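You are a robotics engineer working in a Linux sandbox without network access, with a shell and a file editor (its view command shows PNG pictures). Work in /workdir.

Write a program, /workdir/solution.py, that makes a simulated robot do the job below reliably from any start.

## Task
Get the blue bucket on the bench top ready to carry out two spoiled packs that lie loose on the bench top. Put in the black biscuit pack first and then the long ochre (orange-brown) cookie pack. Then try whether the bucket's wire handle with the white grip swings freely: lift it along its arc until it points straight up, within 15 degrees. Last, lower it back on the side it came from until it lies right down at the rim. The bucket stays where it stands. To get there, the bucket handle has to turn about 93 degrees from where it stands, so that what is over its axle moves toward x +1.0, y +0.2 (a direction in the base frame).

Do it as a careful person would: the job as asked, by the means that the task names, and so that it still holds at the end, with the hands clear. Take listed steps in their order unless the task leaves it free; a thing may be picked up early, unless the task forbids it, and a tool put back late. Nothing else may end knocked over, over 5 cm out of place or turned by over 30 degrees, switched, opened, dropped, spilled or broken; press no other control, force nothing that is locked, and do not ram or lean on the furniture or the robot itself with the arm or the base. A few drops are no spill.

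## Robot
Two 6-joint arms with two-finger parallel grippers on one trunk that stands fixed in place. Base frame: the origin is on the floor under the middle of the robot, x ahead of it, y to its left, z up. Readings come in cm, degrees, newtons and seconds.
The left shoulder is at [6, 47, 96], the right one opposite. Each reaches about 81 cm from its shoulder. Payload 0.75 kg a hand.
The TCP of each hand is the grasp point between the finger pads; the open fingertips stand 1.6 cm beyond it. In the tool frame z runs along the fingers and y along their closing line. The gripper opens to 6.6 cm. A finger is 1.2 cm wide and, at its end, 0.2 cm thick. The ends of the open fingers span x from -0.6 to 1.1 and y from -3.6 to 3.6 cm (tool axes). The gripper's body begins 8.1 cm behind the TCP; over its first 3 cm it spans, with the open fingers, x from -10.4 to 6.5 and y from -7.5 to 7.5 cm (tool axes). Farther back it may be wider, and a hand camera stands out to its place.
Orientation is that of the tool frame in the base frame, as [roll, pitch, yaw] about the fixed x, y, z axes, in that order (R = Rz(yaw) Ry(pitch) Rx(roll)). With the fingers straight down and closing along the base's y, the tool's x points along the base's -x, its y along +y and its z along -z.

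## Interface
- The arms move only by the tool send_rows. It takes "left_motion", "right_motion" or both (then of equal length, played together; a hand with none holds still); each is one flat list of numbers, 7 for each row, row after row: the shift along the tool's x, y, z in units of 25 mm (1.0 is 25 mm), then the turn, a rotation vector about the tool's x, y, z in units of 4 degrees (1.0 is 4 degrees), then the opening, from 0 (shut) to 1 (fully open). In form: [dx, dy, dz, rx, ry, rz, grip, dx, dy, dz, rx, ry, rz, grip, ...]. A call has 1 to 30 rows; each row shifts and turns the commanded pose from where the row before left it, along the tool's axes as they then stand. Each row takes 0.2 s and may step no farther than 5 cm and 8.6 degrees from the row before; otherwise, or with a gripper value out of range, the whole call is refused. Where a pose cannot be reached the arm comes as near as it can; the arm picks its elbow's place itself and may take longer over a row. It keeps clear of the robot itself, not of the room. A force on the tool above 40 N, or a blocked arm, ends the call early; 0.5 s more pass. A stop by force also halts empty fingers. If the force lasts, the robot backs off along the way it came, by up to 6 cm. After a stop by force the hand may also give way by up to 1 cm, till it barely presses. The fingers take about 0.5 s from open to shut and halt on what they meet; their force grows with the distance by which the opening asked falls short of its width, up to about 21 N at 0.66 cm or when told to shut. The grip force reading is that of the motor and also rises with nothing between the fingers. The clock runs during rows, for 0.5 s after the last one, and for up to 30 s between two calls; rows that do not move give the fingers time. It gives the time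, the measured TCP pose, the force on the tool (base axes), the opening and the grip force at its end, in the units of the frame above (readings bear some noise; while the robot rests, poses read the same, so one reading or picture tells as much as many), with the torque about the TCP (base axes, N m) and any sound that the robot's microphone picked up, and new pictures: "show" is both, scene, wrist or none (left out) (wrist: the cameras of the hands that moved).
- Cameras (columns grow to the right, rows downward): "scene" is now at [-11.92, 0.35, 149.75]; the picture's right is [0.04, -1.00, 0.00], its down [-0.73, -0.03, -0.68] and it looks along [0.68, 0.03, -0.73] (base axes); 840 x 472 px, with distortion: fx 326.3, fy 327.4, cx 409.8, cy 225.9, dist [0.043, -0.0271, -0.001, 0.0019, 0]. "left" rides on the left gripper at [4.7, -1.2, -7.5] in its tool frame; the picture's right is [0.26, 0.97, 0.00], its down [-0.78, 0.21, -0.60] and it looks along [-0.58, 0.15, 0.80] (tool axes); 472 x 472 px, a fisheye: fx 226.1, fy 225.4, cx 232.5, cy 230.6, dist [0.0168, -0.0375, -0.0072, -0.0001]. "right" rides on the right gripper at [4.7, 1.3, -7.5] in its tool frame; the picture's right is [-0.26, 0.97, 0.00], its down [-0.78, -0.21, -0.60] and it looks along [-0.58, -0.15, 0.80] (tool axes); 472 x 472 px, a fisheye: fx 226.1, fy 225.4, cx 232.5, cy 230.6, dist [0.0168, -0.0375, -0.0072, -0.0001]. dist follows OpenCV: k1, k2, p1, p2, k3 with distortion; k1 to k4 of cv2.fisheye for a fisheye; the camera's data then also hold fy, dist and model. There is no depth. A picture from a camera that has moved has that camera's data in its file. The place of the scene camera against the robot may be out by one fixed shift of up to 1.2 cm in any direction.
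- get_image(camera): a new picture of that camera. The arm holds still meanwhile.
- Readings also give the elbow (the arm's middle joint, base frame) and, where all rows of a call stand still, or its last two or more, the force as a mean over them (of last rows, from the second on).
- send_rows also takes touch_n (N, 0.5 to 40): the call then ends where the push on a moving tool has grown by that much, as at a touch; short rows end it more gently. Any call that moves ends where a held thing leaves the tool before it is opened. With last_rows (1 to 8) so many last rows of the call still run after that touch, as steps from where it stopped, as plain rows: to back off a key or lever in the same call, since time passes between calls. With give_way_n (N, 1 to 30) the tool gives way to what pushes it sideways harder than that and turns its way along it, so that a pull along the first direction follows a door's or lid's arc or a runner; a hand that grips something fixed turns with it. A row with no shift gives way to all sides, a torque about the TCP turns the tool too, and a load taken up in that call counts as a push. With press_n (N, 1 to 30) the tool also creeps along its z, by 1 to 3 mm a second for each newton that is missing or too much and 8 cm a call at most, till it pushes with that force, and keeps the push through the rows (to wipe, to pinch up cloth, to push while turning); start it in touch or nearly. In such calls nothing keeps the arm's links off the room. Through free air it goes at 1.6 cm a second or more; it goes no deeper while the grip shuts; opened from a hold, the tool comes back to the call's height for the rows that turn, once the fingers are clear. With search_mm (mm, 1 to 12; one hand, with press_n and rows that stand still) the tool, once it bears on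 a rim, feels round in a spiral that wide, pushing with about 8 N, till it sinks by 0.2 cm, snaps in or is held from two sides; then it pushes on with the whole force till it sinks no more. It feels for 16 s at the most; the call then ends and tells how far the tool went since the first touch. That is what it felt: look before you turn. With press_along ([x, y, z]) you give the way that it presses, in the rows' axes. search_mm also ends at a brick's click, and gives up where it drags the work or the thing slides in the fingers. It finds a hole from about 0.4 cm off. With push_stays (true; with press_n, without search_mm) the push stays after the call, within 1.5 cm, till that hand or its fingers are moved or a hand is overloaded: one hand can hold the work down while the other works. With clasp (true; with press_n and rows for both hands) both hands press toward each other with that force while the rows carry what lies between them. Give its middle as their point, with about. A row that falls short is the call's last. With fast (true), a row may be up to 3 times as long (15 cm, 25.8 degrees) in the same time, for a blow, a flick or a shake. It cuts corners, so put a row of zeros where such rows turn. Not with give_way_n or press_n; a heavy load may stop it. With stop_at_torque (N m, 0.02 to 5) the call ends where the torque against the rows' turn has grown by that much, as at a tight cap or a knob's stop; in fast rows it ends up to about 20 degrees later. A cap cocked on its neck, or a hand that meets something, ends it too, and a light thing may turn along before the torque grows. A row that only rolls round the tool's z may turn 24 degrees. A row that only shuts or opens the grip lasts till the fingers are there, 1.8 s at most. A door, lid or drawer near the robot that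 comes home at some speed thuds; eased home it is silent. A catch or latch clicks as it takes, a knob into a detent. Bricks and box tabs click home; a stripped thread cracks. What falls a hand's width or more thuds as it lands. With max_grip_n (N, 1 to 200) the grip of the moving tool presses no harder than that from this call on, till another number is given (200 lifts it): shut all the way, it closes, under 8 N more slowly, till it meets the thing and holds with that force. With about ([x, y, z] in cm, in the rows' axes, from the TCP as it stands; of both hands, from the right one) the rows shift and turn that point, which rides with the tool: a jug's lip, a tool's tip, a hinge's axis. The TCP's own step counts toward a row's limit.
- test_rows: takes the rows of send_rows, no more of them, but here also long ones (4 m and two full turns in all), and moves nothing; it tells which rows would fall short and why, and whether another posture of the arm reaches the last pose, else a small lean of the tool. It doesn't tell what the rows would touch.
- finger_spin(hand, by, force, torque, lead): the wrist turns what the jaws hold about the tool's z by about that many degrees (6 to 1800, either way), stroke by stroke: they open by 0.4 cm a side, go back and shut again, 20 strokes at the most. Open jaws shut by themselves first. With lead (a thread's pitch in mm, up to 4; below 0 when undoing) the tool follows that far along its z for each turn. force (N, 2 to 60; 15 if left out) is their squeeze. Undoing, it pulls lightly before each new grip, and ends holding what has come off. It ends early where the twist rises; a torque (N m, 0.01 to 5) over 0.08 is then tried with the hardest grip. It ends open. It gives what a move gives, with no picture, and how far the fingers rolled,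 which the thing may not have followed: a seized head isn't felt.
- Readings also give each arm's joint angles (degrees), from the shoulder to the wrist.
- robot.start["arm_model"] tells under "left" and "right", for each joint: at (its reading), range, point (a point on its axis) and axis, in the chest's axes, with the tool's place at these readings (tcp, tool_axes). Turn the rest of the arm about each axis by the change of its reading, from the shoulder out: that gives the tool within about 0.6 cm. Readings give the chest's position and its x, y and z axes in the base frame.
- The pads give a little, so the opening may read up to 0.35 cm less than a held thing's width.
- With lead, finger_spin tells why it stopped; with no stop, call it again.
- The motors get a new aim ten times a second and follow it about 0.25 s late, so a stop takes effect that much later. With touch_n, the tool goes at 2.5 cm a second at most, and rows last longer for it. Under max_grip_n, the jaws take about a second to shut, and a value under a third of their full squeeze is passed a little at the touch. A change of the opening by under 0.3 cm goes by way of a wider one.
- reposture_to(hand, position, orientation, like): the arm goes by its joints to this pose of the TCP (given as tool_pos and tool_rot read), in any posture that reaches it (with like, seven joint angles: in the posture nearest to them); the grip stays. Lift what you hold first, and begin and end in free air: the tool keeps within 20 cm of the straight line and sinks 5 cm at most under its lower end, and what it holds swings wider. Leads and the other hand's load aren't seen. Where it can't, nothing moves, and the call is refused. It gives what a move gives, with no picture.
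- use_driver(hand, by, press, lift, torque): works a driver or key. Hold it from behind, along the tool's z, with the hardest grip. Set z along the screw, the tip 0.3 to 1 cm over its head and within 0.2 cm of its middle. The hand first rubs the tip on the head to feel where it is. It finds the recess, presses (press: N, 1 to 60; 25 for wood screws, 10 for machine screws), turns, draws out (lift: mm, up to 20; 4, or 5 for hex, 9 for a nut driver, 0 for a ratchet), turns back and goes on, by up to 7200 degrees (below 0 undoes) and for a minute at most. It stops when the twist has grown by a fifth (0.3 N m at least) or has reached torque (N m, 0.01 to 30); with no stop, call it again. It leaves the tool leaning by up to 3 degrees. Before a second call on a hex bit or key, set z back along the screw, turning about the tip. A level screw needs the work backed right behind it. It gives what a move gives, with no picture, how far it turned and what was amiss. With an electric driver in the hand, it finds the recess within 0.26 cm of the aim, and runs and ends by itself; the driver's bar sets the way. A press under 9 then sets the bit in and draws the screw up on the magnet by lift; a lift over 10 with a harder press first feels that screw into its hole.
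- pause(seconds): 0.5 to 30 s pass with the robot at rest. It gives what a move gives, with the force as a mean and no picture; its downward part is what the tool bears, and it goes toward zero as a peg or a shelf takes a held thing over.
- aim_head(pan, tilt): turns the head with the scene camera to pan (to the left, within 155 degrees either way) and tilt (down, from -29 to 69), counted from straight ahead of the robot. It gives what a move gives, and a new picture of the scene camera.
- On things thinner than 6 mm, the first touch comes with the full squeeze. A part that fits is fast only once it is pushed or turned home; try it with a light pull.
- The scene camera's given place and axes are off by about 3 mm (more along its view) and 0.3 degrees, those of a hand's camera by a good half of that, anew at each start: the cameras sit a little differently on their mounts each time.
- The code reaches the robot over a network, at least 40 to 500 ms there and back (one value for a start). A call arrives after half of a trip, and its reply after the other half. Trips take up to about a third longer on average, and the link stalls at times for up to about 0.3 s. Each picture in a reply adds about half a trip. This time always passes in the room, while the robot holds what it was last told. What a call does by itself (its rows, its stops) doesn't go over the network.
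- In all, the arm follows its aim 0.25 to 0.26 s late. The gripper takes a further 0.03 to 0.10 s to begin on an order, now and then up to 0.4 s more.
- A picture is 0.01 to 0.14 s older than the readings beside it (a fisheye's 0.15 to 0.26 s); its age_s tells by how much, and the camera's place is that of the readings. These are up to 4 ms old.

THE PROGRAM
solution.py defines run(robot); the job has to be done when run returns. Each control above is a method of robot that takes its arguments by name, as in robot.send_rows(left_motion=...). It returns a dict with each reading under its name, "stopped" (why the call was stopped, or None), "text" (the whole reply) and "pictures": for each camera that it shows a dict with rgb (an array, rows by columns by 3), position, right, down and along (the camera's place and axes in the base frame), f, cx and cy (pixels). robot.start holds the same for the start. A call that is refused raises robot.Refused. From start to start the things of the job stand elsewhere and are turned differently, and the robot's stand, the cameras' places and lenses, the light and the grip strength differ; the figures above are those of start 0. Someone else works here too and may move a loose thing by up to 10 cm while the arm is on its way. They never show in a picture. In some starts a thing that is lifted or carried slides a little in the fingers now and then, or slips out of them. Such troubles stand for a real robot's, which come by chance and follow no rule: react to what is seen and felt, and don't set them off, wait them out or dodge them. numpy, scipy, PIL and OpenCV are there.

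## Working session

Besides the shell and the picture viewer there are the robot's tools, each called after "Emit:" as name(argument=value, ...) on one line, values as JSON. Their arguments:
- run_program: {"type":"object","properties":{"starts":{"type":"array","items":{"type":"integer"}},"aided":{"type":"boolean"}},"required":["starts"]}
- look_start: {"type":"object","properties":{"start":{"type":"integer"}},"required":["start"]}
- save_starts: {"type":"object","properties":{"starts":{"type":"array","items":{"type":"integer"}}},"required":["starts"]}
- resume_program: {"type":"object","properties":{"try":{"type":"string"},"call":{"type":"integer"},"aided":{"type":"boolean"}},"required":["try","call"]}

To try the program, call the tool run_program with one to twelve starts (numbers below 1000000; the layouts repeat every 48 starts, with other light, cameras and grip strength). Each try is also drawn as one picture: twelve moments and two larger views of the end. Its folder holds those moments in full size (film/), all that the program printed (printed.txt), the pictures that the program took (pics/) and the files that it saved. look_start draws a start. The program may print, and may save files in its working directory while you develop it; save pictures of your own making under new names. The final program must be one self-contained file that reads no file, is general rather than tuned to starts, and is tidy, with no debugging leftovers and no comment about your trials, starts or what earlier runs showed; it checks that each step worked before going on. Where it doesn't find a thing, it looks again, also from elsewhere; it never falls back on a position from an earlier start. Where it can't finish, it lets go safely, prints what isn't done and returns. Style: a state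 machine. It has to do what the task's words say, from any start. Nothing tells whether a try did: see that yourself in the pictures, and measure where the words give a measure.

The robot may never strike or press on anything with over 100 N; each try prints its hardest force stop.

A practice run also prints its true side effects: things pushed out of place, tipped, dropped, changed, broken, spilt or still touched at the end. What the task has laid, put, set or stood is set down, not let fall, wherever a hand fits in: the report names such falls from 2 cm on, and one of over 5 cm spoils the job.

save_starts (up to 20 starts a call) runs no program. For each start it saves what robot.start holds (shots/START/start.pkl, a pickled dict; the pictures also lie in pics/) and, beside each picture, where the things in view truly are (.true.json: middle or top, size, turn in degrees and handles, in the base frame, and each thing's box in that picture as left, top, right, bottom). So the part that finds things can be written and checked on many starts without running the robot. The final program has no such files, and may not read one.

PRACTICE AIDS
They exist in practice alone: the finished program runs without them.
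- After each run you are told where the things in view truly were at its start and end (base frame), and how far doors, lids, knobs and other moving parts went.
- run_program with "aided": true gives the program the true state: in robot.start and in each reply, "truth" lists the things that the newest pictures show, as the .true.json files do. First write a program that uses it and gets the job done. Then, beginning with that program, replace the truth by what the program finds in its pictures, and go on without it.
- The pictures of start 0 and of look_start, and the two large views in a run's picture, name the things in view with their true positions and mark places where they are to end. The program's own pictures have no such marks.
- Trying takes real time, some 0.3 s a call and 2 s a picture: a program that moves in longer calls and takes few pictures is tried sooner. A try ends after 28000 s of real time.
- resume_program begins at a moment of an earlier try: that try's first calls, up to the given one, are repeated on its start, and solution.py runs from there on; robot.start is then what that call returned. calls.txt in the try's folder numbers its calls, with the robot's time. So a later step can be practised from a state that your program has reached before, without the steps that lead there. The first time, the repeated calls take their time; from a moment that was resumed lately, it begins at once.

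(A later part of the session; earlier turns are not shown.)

View /workdir/dev/z.png

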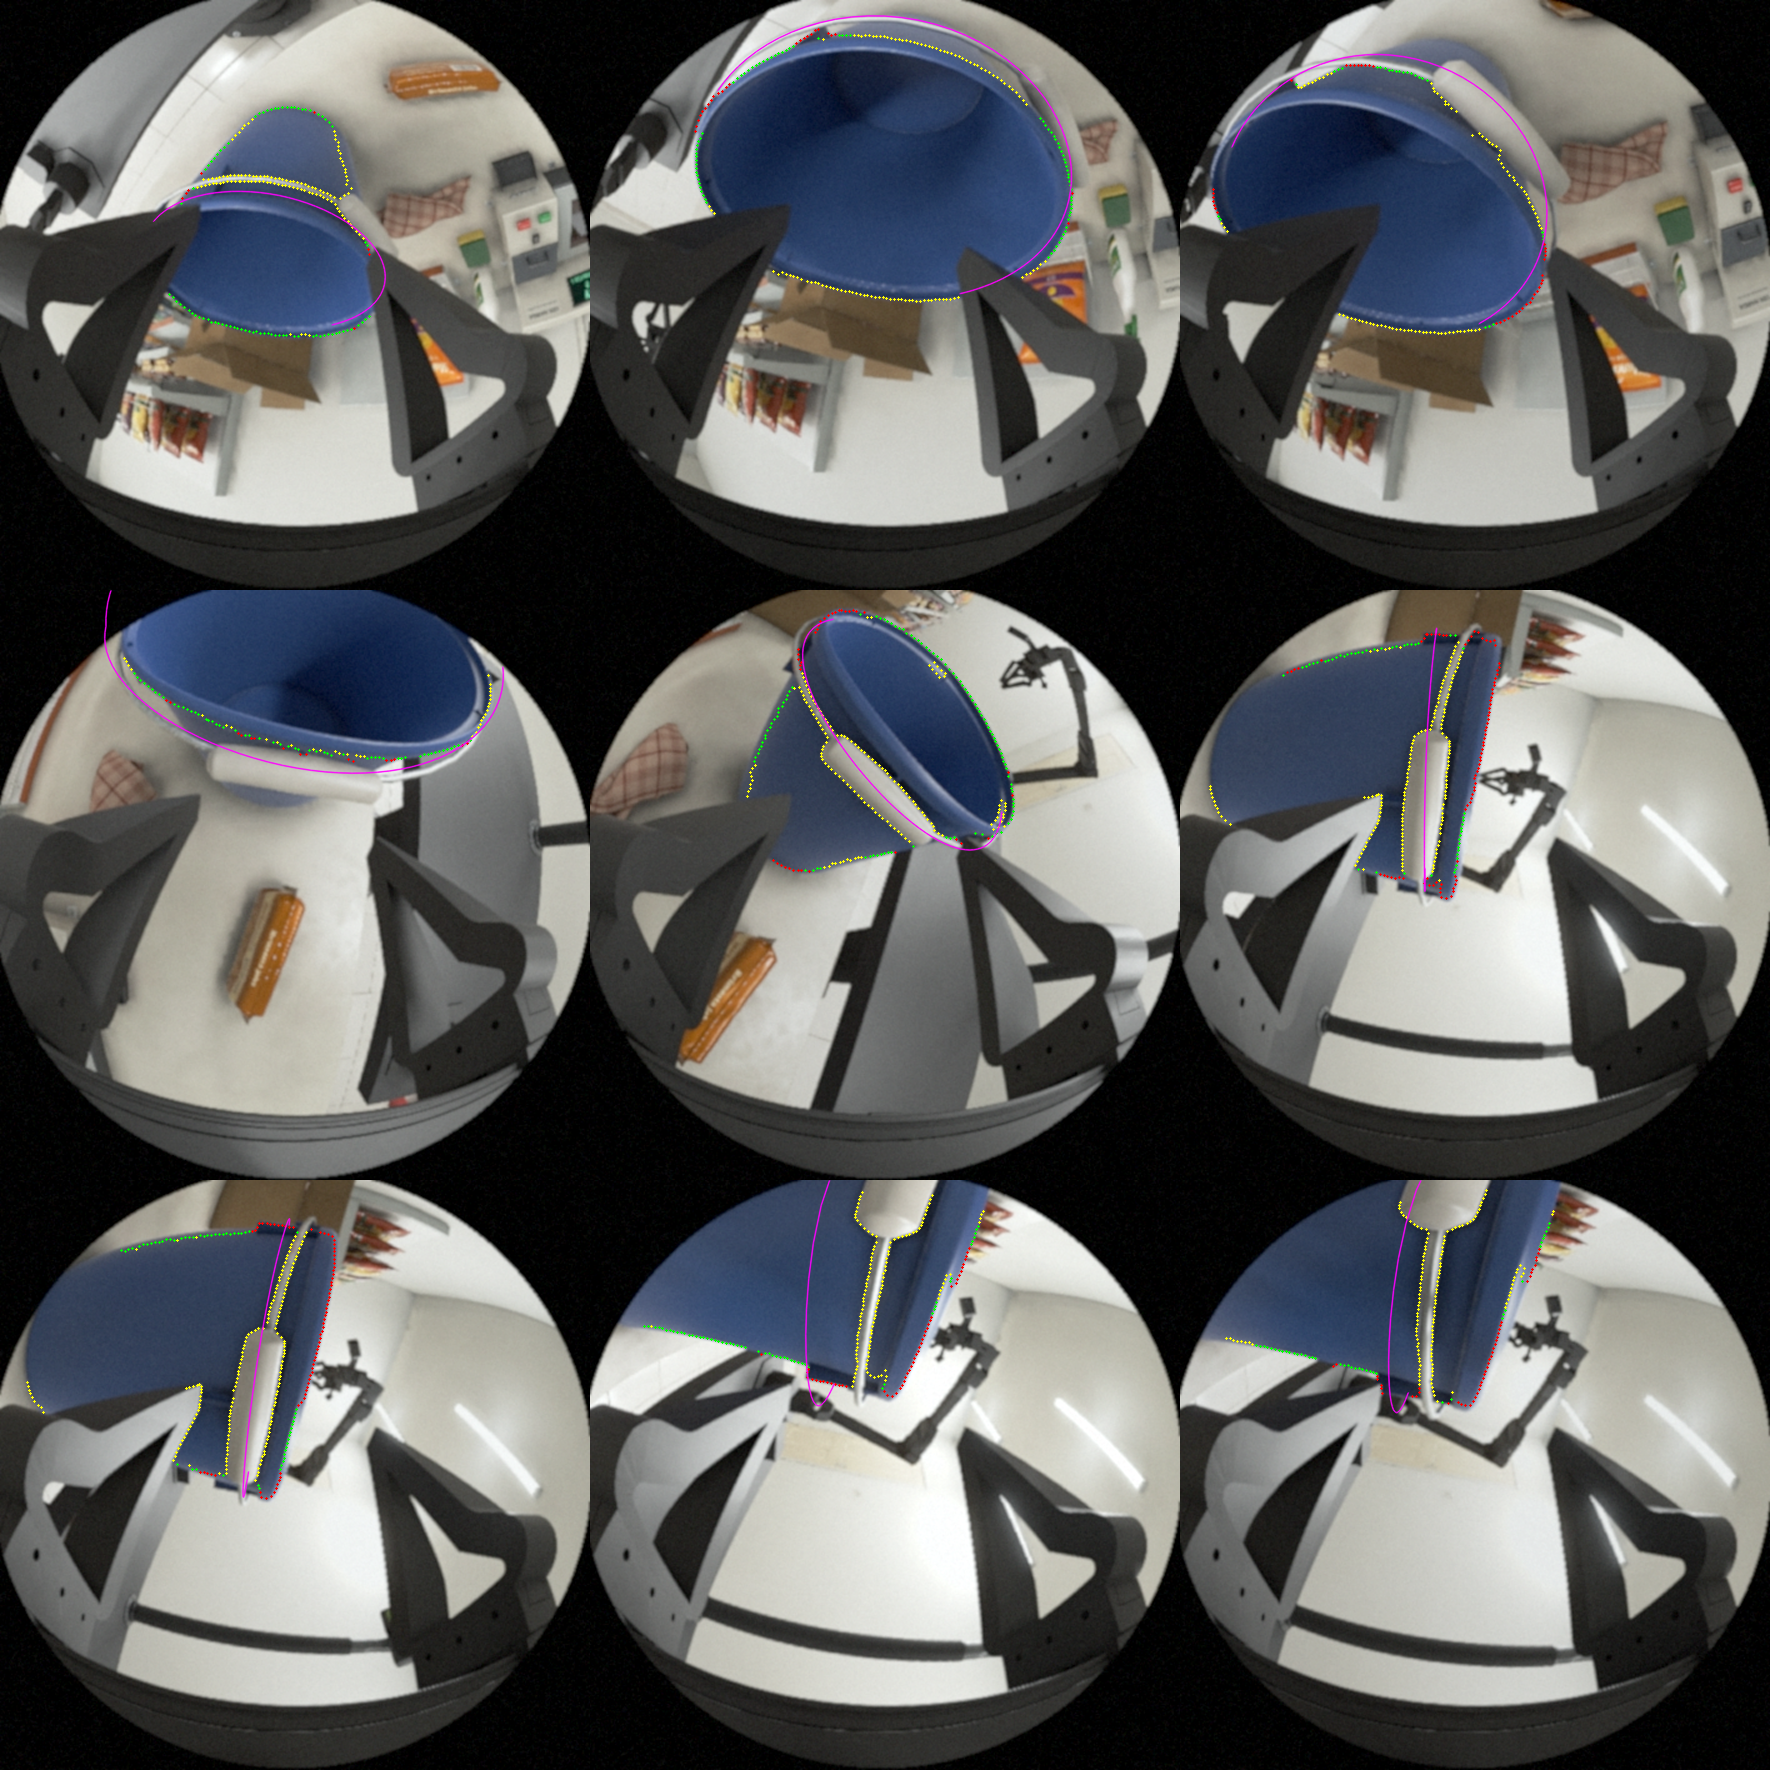

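```bash
cd /workdir && ls -la . dev dev/src runs shots | head -120
```

```text
.:
total 40
drwxr-xr-x  7 agent agent 4096 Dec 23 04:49 .
drwxr-xr-x 22 root  root  4096 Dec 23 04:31 ..
drwxr-xr-x  3 agent agent 4096 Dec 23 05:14 dev
drwxr-xr-x  2 agent agent 4096 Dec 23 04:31 pics
drwxr-xr-x  8 agent agent 4096 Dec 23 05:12 runs
drwxr-xr-x 38 agent agent 4096 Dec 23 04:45 shots
-rw-r--r--  1 agent agent 4649 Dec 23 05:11 solution.py
drwxr-xr-x  3 agent agent 4096 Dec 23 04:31 start0

dev:
total 24248
drwxr-xr-x 3 agent agent    4096 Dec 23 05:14 .
drwxr-xr-x 7 agent agent    4096 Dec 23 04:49 ..
-rw-r--r-- 1 agent agent    1231 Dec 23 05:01 cam0.py
-rw-r--r-- 1 agent agent    1741 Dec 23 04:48 e1.py
-rw-r--r-- 1 agent agent    1590 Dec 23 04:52 e2.py
-rw-r--r-- 1 agent agent     640 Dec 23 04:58 e3.py
-rw-r--r-- 1 agent agent     848 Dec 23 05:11 e4.py
-rw-r--r-- 1 agent agent    1738 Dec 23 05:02 fitb.py
-rw-r--r-- 1 agent agent    3801 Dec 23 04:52 lib0.py
-rw-r--r-- 1 agent agent    1302 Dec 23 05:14 load.py
-rw-r--r-- 1 agent agent 3361249 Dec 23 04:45 m0.png
-rw-r--r-- 1 agent agent 3482562 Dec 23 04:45 m1.png
-rw-r--r-- 1 agent agent 3377217 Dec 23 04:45 m2.png
-rw-r--r-- 1 agent agent 3560051 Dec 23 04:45 m3.png
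-rw-r--r-- 1 agent agent 3308542 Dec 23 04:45 m4.png
-rw-r--r-- 1 agent agent 3310756 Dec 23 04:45 m5.png
-rw-r--r-- 1 agent agent     620 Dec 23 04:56 mont.py
-rw-r--r-- 1 agent agent    3145 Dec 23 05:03 optplace.py
-rw-r--r-- 1 agent agent    1432 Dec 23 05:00 ovl.py
drwxr-xr-x 2 agent agent    4096 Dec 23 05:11 src
-rw-r--r-- 1 agent agent     936 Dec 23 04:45 summ.py
-rw-r--r-- 1 agent agent    2911 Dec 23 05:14 t_shape.py
-rw-r--r-- 1 agent agent   38254 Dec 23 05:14 tmp.pkl
-rw-r--r-- 1 agent agent 4302655 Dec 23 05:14 z.png
-rw-r--r-- 1 agent agent     475 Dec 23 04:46 zoom.py

dev/src:
total 24
drwxr-xr-x 2 agent agent 4096 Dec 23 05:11 .
drwxr-xr-x 3 agent agent 4096 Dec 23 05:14 ..
-rw-r--r-- 1 agent agent  456 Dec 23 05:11 00_head.py
-rw-r--r-- 1 agent agent 8241 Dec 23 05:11 10_geom.py

runs:
total 32
drwxr-xr-x 8 agent agent 4096 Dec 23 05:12 .
drwxr-xr-x 7 agent agent 4096 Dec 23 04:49 ..
drwxr-xr-x 4 agent agent 4096 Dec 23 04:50 003_start0
drwxr-xr-x 4 agent agent 4096 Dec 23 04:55 004_start2
drwxr-xr-x 4 agent agent 4096 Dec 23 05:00 005_start13
drwxr-xr-x 4 agent agent 4096 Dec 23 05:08 006_start11
drwxr-xr-x 4 agent agent 4096 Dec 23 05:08 007_start11
drwxr-xr-x 4 agent agent 4096 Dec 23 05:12 008_start11

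shots:
total 152
drwxr-xr-x 38 agent agent 4096 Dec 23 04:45 .
drwxr-xr-x  7 agent agent 4096 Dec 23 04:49 ..
drwxr-xr-x  3 agent agent 4096 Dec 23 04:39 0
drwxr-xr-x  3 agent agent 4096 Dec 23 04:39 1
drwxr-xr-x  3 agent agent 4096 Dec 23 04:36 10
drwxr-xr-x  3 agent agent 4096 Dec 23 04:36 11
drwxr-xr-x  3 agent agent 4096 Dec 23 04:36 12
drwxr-xr-x  3 agent agent 4096 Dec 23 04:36 13
drwxr-xr-x  3 agent agent 4096 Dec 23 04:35 14
drwxr-xr-x  3 agent agent 4096 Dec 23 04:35 15
drwxr-xr-x  3 agent agent 4096 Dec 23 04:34 16
drwxr-xr-x  3 agent agent 4096 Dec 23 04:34 17
drwxr-xr-x  3 agent agent 4096 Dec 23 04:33 18
drwxr-xr-x  3 agent agent 4096 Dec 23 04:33 19
drwxr-xr-x  3 agent agent 4096 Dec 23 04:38 2
drwxr-xr-x  3 agent agent 4096 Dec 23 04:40 20
drwxr-xr-x  3 agent agent 4096 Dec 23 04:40 21
drwxr-xr-x  3 agent agent 4096 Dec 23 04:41 22
drwxr-xr-x  3 agent agent 4096 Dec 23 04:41 23
drwxr-xr-x  3 agent agent 4096 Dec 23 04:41 24
drwxr-xr-x  3 agent agent 4096 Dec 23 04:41 25
drwxr-xr-x  3 agent agent 4096 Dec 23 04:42 26
drwxr-xr-x  3 agent agent 4096 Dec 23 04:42 27
drwxr-xr-x  3 agent agent 4096 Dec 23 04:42 28
drwxr-xr-x  3 agent agent 4096 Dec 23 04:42 29
drwxr-xr-x  3 agent agent 4096 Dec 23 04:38 3
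drwxr-xr-x  3 agent agent 4096 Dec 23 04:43 30
drwxr-xr-x  3 agent agent 4096 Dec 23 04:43 31
drwxr-xr-x  3 agent agent 4096 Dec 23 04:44 32
drwxr-xr-x  3 agent agent 4096 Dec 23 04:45 33
drwxr-xr-x  3 agent agent 4096 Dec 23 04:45 34
drwxr-xr-x  3 agent agent 4096 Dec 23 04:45 35
drwxr-xr-x  3 agent agent 4096 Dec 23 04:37 4
drwxr-xr-x  3 agent agent 4096 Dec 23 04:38 5
drwxr-xr-x  3 agent agent 4096 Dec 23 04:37 6
drwxr-xr-x  3 agent agent 4096 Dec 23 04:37 7
drwxr-xr-x  3 agent agent 4096 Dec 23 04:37 8
drwxr-xr-x  3 agent agent 4096 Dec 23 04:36 9
```

```bash
cd /workdir && cat dev/src/00_head.py dev/src/10_geom.py && cat dev/load.py && cat dev/lib0.py && cat dev/t_shape.py
```

```text
"""Put the black pack and then the ochre pack into the blue bucket, and swing its handle up and back.

Lengths are in cm and angles in degrees, in the robot's base frame unless said otherwise.
"""
from dataclasses import dataclass, replace

import cv2
import numpy as np
from scipy.ndimage import map_coordinates
from scipy.optimize import least_squares, minimize
from scipy.spatial.transform import Rotation

UP = np.array([0.0, 0.0, 1.0])
BENCH_Z = 85.0


# ---------------------------------------------------------------- geometry

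def unit(v):
    v = np.asarray(v, float)
    return v / np.linalg.norm(v, axis=-1, keepdims=True)


def wrap(angle, period=360.0):
    return (angle + period / 2) % period - period / 2


def heading(angle):
    """Level unit vectors with these compass angles."""
    a = np.radians(angle)
    return np.stack([np.cos(a), np.sin(a), np.zeros_like(a)], -1)


def bearing(v):
    return np.degrees(np.arctan2(v[..., 1], v[..., 0]))


def turn(axis, angle):
    """Rotation matrices about a coordinate axis (0, 1 or 2)."""
    a = np.radians(np.asarray(angle, float))
    i, j = (axis + 1) % 3, (axis + 2) % 3
    m = np.zeros(a.shape + (3, 3))
    m[..., axis, axis] = 1
    m[..., i, i] = m[..., j, j] = np.cos(a)
    m[..., j, i] = np.sin(a)
    m[..., i, j] = -np.sin(a)
    return m


def from_rotvec(v):
    return Rotation.from_rotvec(v, degrees=True).as_matrix()


def to_rotvec(m):
    return Rotation.from_matrix(m).as_rotvec(degrees=True)


def inverse(m):
    return np.swapaxes(m, -1, -2)


def apply(m, v):
    return (m @ np.asarray(v, float)[..., None])[..., 0]


def carried(points, origin, axes):
    """Points of a body, for each of its poses."""
    return points @ inverse(axes) + origin[..., None, :]


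def box_edges(low, high, step=2.0):
    """Points along the edges of a box."""
    ticks = [np.linspace(a, b, int(np.ceil((b - a) / step)) + 1) for a, b in zip(low, high)]
    grid = np.stack(np.meshgrid(*ticks), -1).reshape(-1, 3)
    return grid[(np.isclose(grid, low) | np.isclose(grid, high)).sum(1) >= 2]


def box_distance(p, low, high):
    """Signed distance of points from a box."""
    d = [np.maximum(a - p[..., i], p[..., i] - b) for i, (a, b) in enumerate(zip(low, high))]
    deepest = np.maximum(np.maximum(d[0], d[1]), d[2])
    return np.where(deepest < 0, deepest, np.sqrt(sum(np.maximum(c, 0) ** 2 for c in d)))


# ---------------------------------------------------------------- the arms' kinematics and shape

SHOULDER = {"left": np.array([6.0, 47.0, 96.0]), "right": np.array([6.0, -47.0, 96.0])}
UPPER_ARM = np.array([5.955, 0.0, 30.0])
FOREARM, HAND_LENGTH, FULL_OPENING = 30.0, 20.0, 6.6
# Waist, shoulder, elbow, forearm roll, wrist pitch, wrist roll: kept off the stops and the singular postures.
JOINT_LOW = np.array([-150.0, -70.0, 22.0, -168.0, 12.0, -168.0])
JOINT_HIGH = np.array([150.0, 66.0, 160.0, 168.0, 121.0, 168.0])
HOME = np.array([0.0, -19.2, 90.7, 0.0, 108.5, 0.0])

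FOREARM_SHAPE = box_edges((-1.7, -1.7, 2), (1.7, 1.7, 20))
WRIST_MOTOR_SHAPE = np.vstack([box_edges((-1.9, -2.5, -5), (1.9, 2.5, 1.3)),
                               box_edges((-1.9, -2.5, -10), (1.9, 4.0, -5))])
WRIST_SHAPE = box_edges((-2.2, -2.8, -1.2), (2.0, 2.8, 7))
PALM_SHAPE = np.vstack([box_edges((-2.2, -7.3, -10.2), (2.6, 7.3, -7.2), 2.5),
                        box_edges((-10.4, -2.2, -13), (-6, 2.2, -8.6), 2.3),
                        box_edges((3.7, -2.3, -9.3), (6.3, 2.3, -7.2), 2.7),
                        box_edges((-2.2, -2.2, -14), (2.6, 2.2, -11), 3)])
# One finger, with y counted from its tip's inner face.
FINGER_SHAPE = np.array([(x, y, z) for z, xs, ys in ((1.6, (-0.6, 1.1), (0.1,)),
                                                    (0.0, (-0.9, 1.4), (0.1, 0.9)),
                                                    (-2.0, (-1.5, 2.1), (0.3, 1.9)),
                                                    (-4.0, (-2.1, 2.9), (0.5, 2.8)),
                                                    (-6.0, (-2.3, 3.2), (0.7, 3.1))) for x in xs for y in ys])


def link_poses(side, q):
    """Origin and axes of the forearm, the wrist motor, the wrist and the tool, for joint angles q."""
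    q = np.asarray(q, float)
    waist = turn(2, q[..., 0])
    elbow = SHOULDER[side] + waist @ turn(1, q[..., 1]) @ UPPER_ARM
    forearm = waist @ turn(1, q[..., 1] + q[..., 2])
    wrist = elbow + FOREARM * forearm[..., 2]
    rolled = forearm @ turn(2, q[..., 3])
    pitched = rolled @ turn(1, q[..., 4])
    tool = pitched @ turn(2, q[..., 5])
    return (elbow, forearm), (wrist, rolled), (wrist, pitched), (wrist + HAND_LENGTH * tool[..., 2], tool)


def tool_pose(side, q):
    return link_poses(side, q)[-1]


def joints_for(side, pos, axes):
    """Joint angles for tool poses, elbow up; NaN where the wrist is out of reach."""
    v = pos - HAND_LENGTH * axes[..., 2] - SHOULDER[side]
    d, upper = np.linalg.norm(v, axis=-1), np.linalg.norm(UPPER_ARM)
    offset = np.degrees(np.arctan2(UPPER_ARM[0], UPPER_ARM[2]))
    with np.errstate(invalid="ignore"):
        at_shoulder = np.degrees(np.arccos((upper ** 2 + d ** 2 - FOREARM ** 2) / (2 * upper * d)))
        at_wrist = np.degrees(np.arccos((FOREARM ** 2 + d ** 2 - upper ** 2) / (2 * FOREARM * d)))
    waist = bearing(v)
    shoulder = np.degrees(np.arccos(v[..., 2] / d)) - at_shoulder - offset
    elbow = at_shoulder + at_wrist + offset
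    m = inverse(turn(2, waist) @ turn(1, shoulder + elbow)) @ axes
    roll = np.degrees(np.arctan2(m[..., 1, 2], m[..., 0, 2]))
    pitch = np.degrees(np.arccos(np.clip(m[..., 2, 2], -1, 1)))
    twist = np.degrees(np.arctan2(m[..., 2, 1], -m[..., 2, 0]))
    return np.stack([waist, shoulder, elbow, roll, pitch, twist], -1)


def joint_slack(q):
    """How far postures are inside the joint limits (negative outside of them)."""
    return np.nan_to_num(np.minimum(q - JOINT_LOW, JOINT_HIGH - q).min(-1), nan=-99.0)


def followable(q):
    """Whether the arm can pass through each series of postures (the last axis but one) without a jump."""
    return (joint_slack(q).min(-1) >= 0) & (np.nan_to_num(np.abs(np.diff(q, axis=-2))).max((-1, -2)) < 60)


def finger_points(opening):
    finger = FINGER_SHAPE + [0, opening / 2, 0]
    return np.vstack([finger, finger * [1, -1, 1]])


def arm_points(side, q):
    """Points on the outline of the arm from the elbow to the palm."""
    shapes = FOREARM_SHAPE, WRIST_MOTOR_SHAPE, WRIST_SHAPE, PALM_SHAPE
    return np.concatenate([carried(s, *pose) for s, pose in zip(shapes, link_poses(side, q))], -2)


# ---------------------------------------------------------------- cameras

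def project(cam, points):
    """Pixels of points in the base frame."""
    p = (np.asarray(points, float) - cam["position"]) @ np.array([cam["right"], cam["down"], cam["along"]]).T
    x, y, z, k = p[..., 0], p[..., 1], p[..., 2], cam["dist"]
    if cam["model"] == "fisheye":
        r = np.hypot(x, y) + 1e-9
        t = np.arctan2(r, z)
        t2 = np.minimum(t, 1.2) ** 2
        s = t * (1 + t2 * (k[0] + t2 * (k[1] + t2 * (k[2] + t2 * k[3])))) / r
        u, v = x * s, y * s
    else:
        x, y = x / np.maximum(z, 1.0), y / np.maximum(z, 1.0)
        r2 = np.minimum(x * x + y * y, 2.5)
        s = 1 + r2 * (k[0] + r2 * (k[1] + r2 * k[4]))
        u = x * s + 2 * k[2] * x * y + k[3] * (r2 + 2 * x * x)
        v = y * s + 2 * k[3] * x * y + k[2] * (r2 + 2 * y * y)
    return np.stack([cam["f"] * u + cam["cx"], cam["fy"] * v + cam["cy"]], -1)


def sight_lines(cam, pixels):
    """Unit directions in the base frame along which these pixels look."""
    pixels = np.asarray(pixels, float)
    u, v, k = (pixels[..., 0] - cam["cx"]) / cam["f"], (pixels[..., 1] - cam["cy"]) / cam["fy"], cam["dist"]
    if cam["model"] == "fisheye":
        t = r = np.hypot(u, v) + 1e-9
        for _ in range(8):
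            t2 = np.minimum(t, 1.2) ** 2
            t = r / (1 + t2 * (k[0] + t2 * (k[1] + t2 * (k[2] + t2 * k[3]))))
        d = np.stack([u / r * np.sin(t), v / r * np.sin(t), np.cos(t)], -1)
    else:
        x, y = u, v
        for _ in range(8):
            r2 = np.minimum(x * x + y * y, 2.5)
            s = 1 + r2 * (k[0] + r2 * (k[1] + r2 * k[4]))
            x, y = ((u - 2 * k[2] * x * y - k[3] * (r2 + 2 * x * x)) / s,
                    (v - 2 * k[3] * x * y - k[2] * (r2 + 2 * y * y)) / s)
        d = unit(np.stack([x, y, np.ones_like(x)], -1))
    return d @ np.array([cam["right"], cam["down"], cam["along"]])


def on_level(cam, pixels, z):
    """Where the sight lines of pixels meet the level plane at height z."""
    d = sight_lines(cam, pixels)
    return cam["position"] + d * ((z - cam["position"][2]) / np.minimum(d[..., 2:], -1e-3))
import sys,glob,json,pickle,os,re
exec(''.join(open(f).read() for f in sorted(glob.glob('/workdir/dev/src/*.py'))))
np.set_printoptions(precision=2,suppress=True,linewidth=170)
def loadpic(path):
    c=json.load(open(path+'.json')); c={k:(np.array(v) if isinstance(v,list) else v) for k,v in c.items()}
    c['rgb']=cv2.imread(path+'.png')[...,::-1].copy(); return c
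def start(s): return pickle.load(open(f'/workdir/shots/{s}/start.pkl','rb'))
def true(s):
    T={}
    for c in ('scene','left','right'):
        for t in json.load(open(f'/workdir/shots/{s}/pics/000_{c}.true.json'))['things']:
            if t['name'] not in T or abs(T[t['name']]['centre'][2]-88)>abs(t['centre'][2]-88): T[t['name']]=t
    return T
def draw(im,c,P,col,S=1,closed=False,dots=False):
    u=((project(c,P)+.5)*S-.5)
    if dots:
        for p in u: cv2.circle(im,tuple(np.round(p).astype(int)),1,col,-1)
    else: cv2.polylines(im,[np.round(u*16).astype(np.int32)],closed,col,1,cv2.LINE_AA,4)
def big(c,S=1,g=0.75): return cv2.resize((255*(c['rgb'][...,::-1]/255.)**g).astype(np.uint8),None,fx=S,fy=S,interpolation=cv2.INTER_CUBIC)
def sheet(o,cols,path='/workdir/dev/z.png'):
    o=list(o)
    while len(o)%cols: o.append(o[0]*0)
    cv2.imwrite(path,np.vstack([np.hstack(o[i:i+cols]) for i in range(0,len(o),cols)]))
import numpy as np, cv2, pickle, time
from scipy.spatial.transform import Rotation as Rot
np.set_printoptions(precision=2, suppress=True, linewidth=160)
def rotm(rpy): return Rot.from_euler('xyz', rpy, degrees=True).as_matrix()
def rv(v): return Rot.from_rotvec(np.radians(v)).as_matrix()
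def unit(v):
    v=np.asarray(v,float); return v/np.linalg.norm(v)
def frame(z,y):
    z=unit(z); y=np.asarray(y,float); y=unit(y-z*(y@z)); return np.column_stack([np.cross(y,z),y,z])
class Hand:
    def __init__(s,robot,side):
        s.r=robot; s.side=side; s.read(robot.start); s.cp=s.p.copy(); s.cR=s.R.copy(); s.g=1.0 if s.w>6 else 0.0
    def read(s,d):
        k=s.side+'_'; s.d=d
        s.p=np.array(d[k+'tool_pos']); s.R=rotm(d[k+'tool_rot']); s.f=np.array(d[k+'wrist_force']); s.w=d[k+'grip_width']; s.q=np.array(d[k+'joint angles']); s.ff=d[k+'finger_force']; s.tq=np.array(d[k+'wrist_torque'])
    def rows(s,poses,g=None,step=3.0,turn=7.0):
        rows=[]; p,R=s.cp,s.cR
        if g is not None: s.g=g
        for P,Q in poses:
            P=np.asarray(P,float); w=Rot.from_matrix(R.T@Q).as_rotvec(degrees=True)
            n=int(max(1,np.ceil(np.linalg.norm(P-p)/step),np.ceil(np.linalg.norm(w)/turn)))
            d=(P-p)/n
            for i in range(n):
                rows.append([*(R.T@d/2.5),*(w/n/4),s.g]); R=R@rv(w/n)
            p,R=P,Q
        s.cp,s.cR=p,R
        return rows
    def send(s,rows,tag='',**kw):
        for i in range(0,len(rows),30):
            d=s.r.send_rows(**{s.side+'_motion':[float(x) for r in rows[i:i+30] for x in r]},**kw); s.read(d)
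            if d['stopped']: break
        e=Rot.from_matrix(s.R@s.cR.T).as_rotvec(degrees=True)
        print(tag,s.side,'t',d['t'],'p',s.p,'err',s.p-s.cp,'rerr',e,'f',s.f,'tq',s.tq,'w',s.w,s.ff,'q',s.q,d['stopped'] or '', d.get('sound',''))
        return d
    def go(s,P,Q=None,g=None,step=3.0,turn=7.0,tag='',**kw):
        return s.send(s.rows([(P,s.cR if Q is None else Q)],g,step,turn),tag,**kw)
    def grip(s,g,n=3,tag='grip',**kw):
        s.g=g; return s.send([[0]*6+[g]]*n,tag,**kw)
def truth(d,name):
    T=d['truth']
    if isinstance(T,dict): T=T.get('things',T)
    c=[t for t in T if t['name']==name]
    c.sort(key=lambda t: t.get('centre',[0,0,0])[1]<-60)
    return c[0] if c else None
def Rz(a):
    a=np.radians(a);c,s=np.cos(a),np.sin(a);return np.array([[c,-s,0],[s,c,0],[0,0,1.]])
def Ry(a):
    a=np.radians(a);c,s=np.cos(a),np.sin(a);return np.array([[c,0,s],[0,1.,0],[-s,0,c]])
SH={'left':np.array([6,47,96.]),'right':np.array([6,-47,96.])}
UP=np.array([5.955,0,30.]); LU=np.linalg.norm(UP); A0=np.degrees(np.arctan2(UP[0],UP[2]))
def own(side,q):
    m=1 if side=='right' else -1
    return np.array([m*q[0],q[1],q[3],m*q[4],q[5],m*q[6]])
def fk(side,q):
    W=Rz(q[0]); E=SH[side]+W@Ry(q[1])@UP; F=W@Ry(q[1]+q[2]); P=E+F[:,2]*30; R=F@Rz(q[3])@Ry(q[4])@Rz(q[5])
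    return P+R[:,2]*20,R
def ik(side,P,R,flip=False):
    v=np.asarray(P,float)-R[:,2]*20-SH[side]; w=np.degrees(np.arctan2(v[1],v[0])); d=np.linalg.norm(v)
    if d>LU+30: return None
    th=np.degrees(np.arctan2(np.hypot(v[0],v[1]),v[2]))
    a=np.degrees(np.arccos((LU*LU+d*d-900)/(2*LU*d))); b=np.degrees(np.arccos((900+d*d-LU*LU)/(60*d)))
    s=th-a-A0; e=a+b+A0
    M=(Rz(w)@Ry(s+e)).T@R
    p=np.degrees(np.arccos(np.clip(M[2,2],-1,1))); r=np.degrees(np.arctan2(M[1,2],M[0,2])); t=np.degrees(np.arctan2(M[2,1],-M[2,0]))
    if flip: p=-p; r=(r+360)%360-180; t=(t+360)%360-180
    return np.array([w,s,e,r,p,t])
def goj(H,P,R,tag='',step=3.0,turn=7.0,**kw):
    q0=ik(H.side,H.cp,H.cR); q1=ik(H.side,P,R); assert q1 is not None and q1[4]<125,(P,q1)
    n=int(np.ceil(max(np.abs(q1-q0).max()/5,np.linalg.norm(P-H.cp)/step,1)))
    return H.send(H.rows([fk(H.side,q0+(q1-q0)*k/n) for k in range(1,n+1)],None,4.5,8.3),tag,**kw)
exec(open('/workdir/dev/load.py').read())
def blue(rgb):
    f=cv2.GaussianBlur(rgb.astype(np.float32),(0,0),0.8)
    return f,(f[...,2]-np.maximum(f[...,0]*1.35,f[...,1]*1.2)-4)
def outline(c,side):
    f,b=blue(c['rgb']); m=(b>0).astype(np.uint8); m=cv2.morphologyEx(m,cv2.MORPH_OPEN,np.ones((3,3)))
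    m=cv2.morphologyEx(m,cv2.MORPH_CLOSE,np.ones((3,3)))
    P=[]
    for ct in cv2.findContours(m,cv2.RETR_EXTERNAL,cv2.CHAIN_APPROX_NONE)[0]:
        if cv2.contourArea(ct)<200: continue
        p=ct[:,0].astype(float); t=np.roll(p,-3,0)-np.roll(p,3,0); t/=np.linalg.norm(t,axis=1)[:,None]+1e-9; n=np.c_[-t[:,1],t[:,0]]
        s=np.arange(-4,4.01,.5); g=p[:,None]+n[:,None]*s[:,None]
        col=np.stack([map_coordinates(f[...,k],[g[...,1],g[...,0]],order=1) for k in range(3)],-1)
        i,o=col[:,:2].mean(1),col[:,-2:].mean(1); w=((col-o[:,None])*(i-o)[:,None]).sum(-1)/(((i-o)**2).sum(-1)[:,None]+1e-6)
        e=-4.25+.5*np.clip(w,0,1).sum(1); q=p+n*e[:,None]
        ok=(o.max(1)>55)&(np.hypot(*(q-236).T)<228)
        P.append(q[ok][::3])
    return np.vstack(P)
def sdf(p,yaw,g):
    r0,rt,r1,tube,sp,sw,half=g
    r=np.hypot(p[...,0],p[...,1]); z=p[...,2]; az=np.radians(wrap(bearing(p)-yaw-180))
    s=sp*np.exp(-(az/sw)**2)
    a=(r-r0-(rt-r0)*z/26)*0.995; b=np.maximum(-z,z-26); cone=np.minimum(np.maximum(a,b),0)+np.hypot(np.maximum(a,0),np.maximum(b,0))
    a=r-(r1-tube)-s; b=np.abs(z-(26.5-half))-(half-tube); rim=np.minimum(np.maximum(a,b),0)+np.hypot(np.maximum(a,0),np.maximum(b,0))-tube
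    return np.minimum(cone,rim)
def resid(c,d,x,B,yaw,g):
    o=c['position']+x[:3]-B; d=d@from_rotvec(x[3:6]).T; D=np.linalg.norm(o-[0,0,13]); t=np.arange(max(D-20,2),D+20,.25)
    s=sdf(o+d[:,None]*t[:,None],yaw,g); k=s.argmin(1); return s.min(1)/t[k]*226
B=np.array([42.2,-3.2,85]); yaw=89
V=[loadpic(f'runs/008_start11/pics/{k:03d}_left') for k in range(1,11)]
U=[outline(c,'left') for c in V]; Dn=[sight_lines(c,u) for c,u in zip(V,U)]
g=np.array([10.3,13.2,13.82,.45,.93,.27,.55]); X=[]
for c,d in zip(V,Dn):
    x=np.zeros(6)
    for sc in (10,3,1):
        x=least_squares(lambda x:np.r_[resid(c,d,x,B,yaw,g),x[:3]*1.,x[3:]*.15],x,loss='cauchy',f_scale=sc,diff_step=None,x_scale=[1,1,1,4,4,4],max_nfev=15).x
    r=resid(c,d,x,B,yaw,g); print(x,len(r),np.median(np.abs(r)).round(2),(np.abs(r)<1.5).mean().round(2)); X.append(x)
pickle.dump((X,U),open('dev/tmp.pkl','wb'))
o=[]
for c,u,x,d in zip(V,U,X,Dn):
    im=big(c,1.25); r=resid(c,d,x,B,yaw,g); R=from_rotvec(x[3:]); c=dict(c,position=c['position']+x[:3],**{k:R@c[k] for k in('right','down','along')})
    for p,e in zip(u,r): cv2.circle(im,tuple(((p+.5)*1.25).astype(int)),1,(0,255,0) if abs(e)<1 else (0,0,255) if e>0 else (0,255,255),-1)
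    a=np.arange(-90,91,3); h=heading(yaw+a)*14.6; h[:,2]=109.5-85-14.6*np.cos(np.radians(a))*.052; draw(im,c,h+B,(255,0,255),1.25)
    o.append(im)
sheet([o[i] for i in (0,1,2,3,4,5,7,8,9)],3)
```

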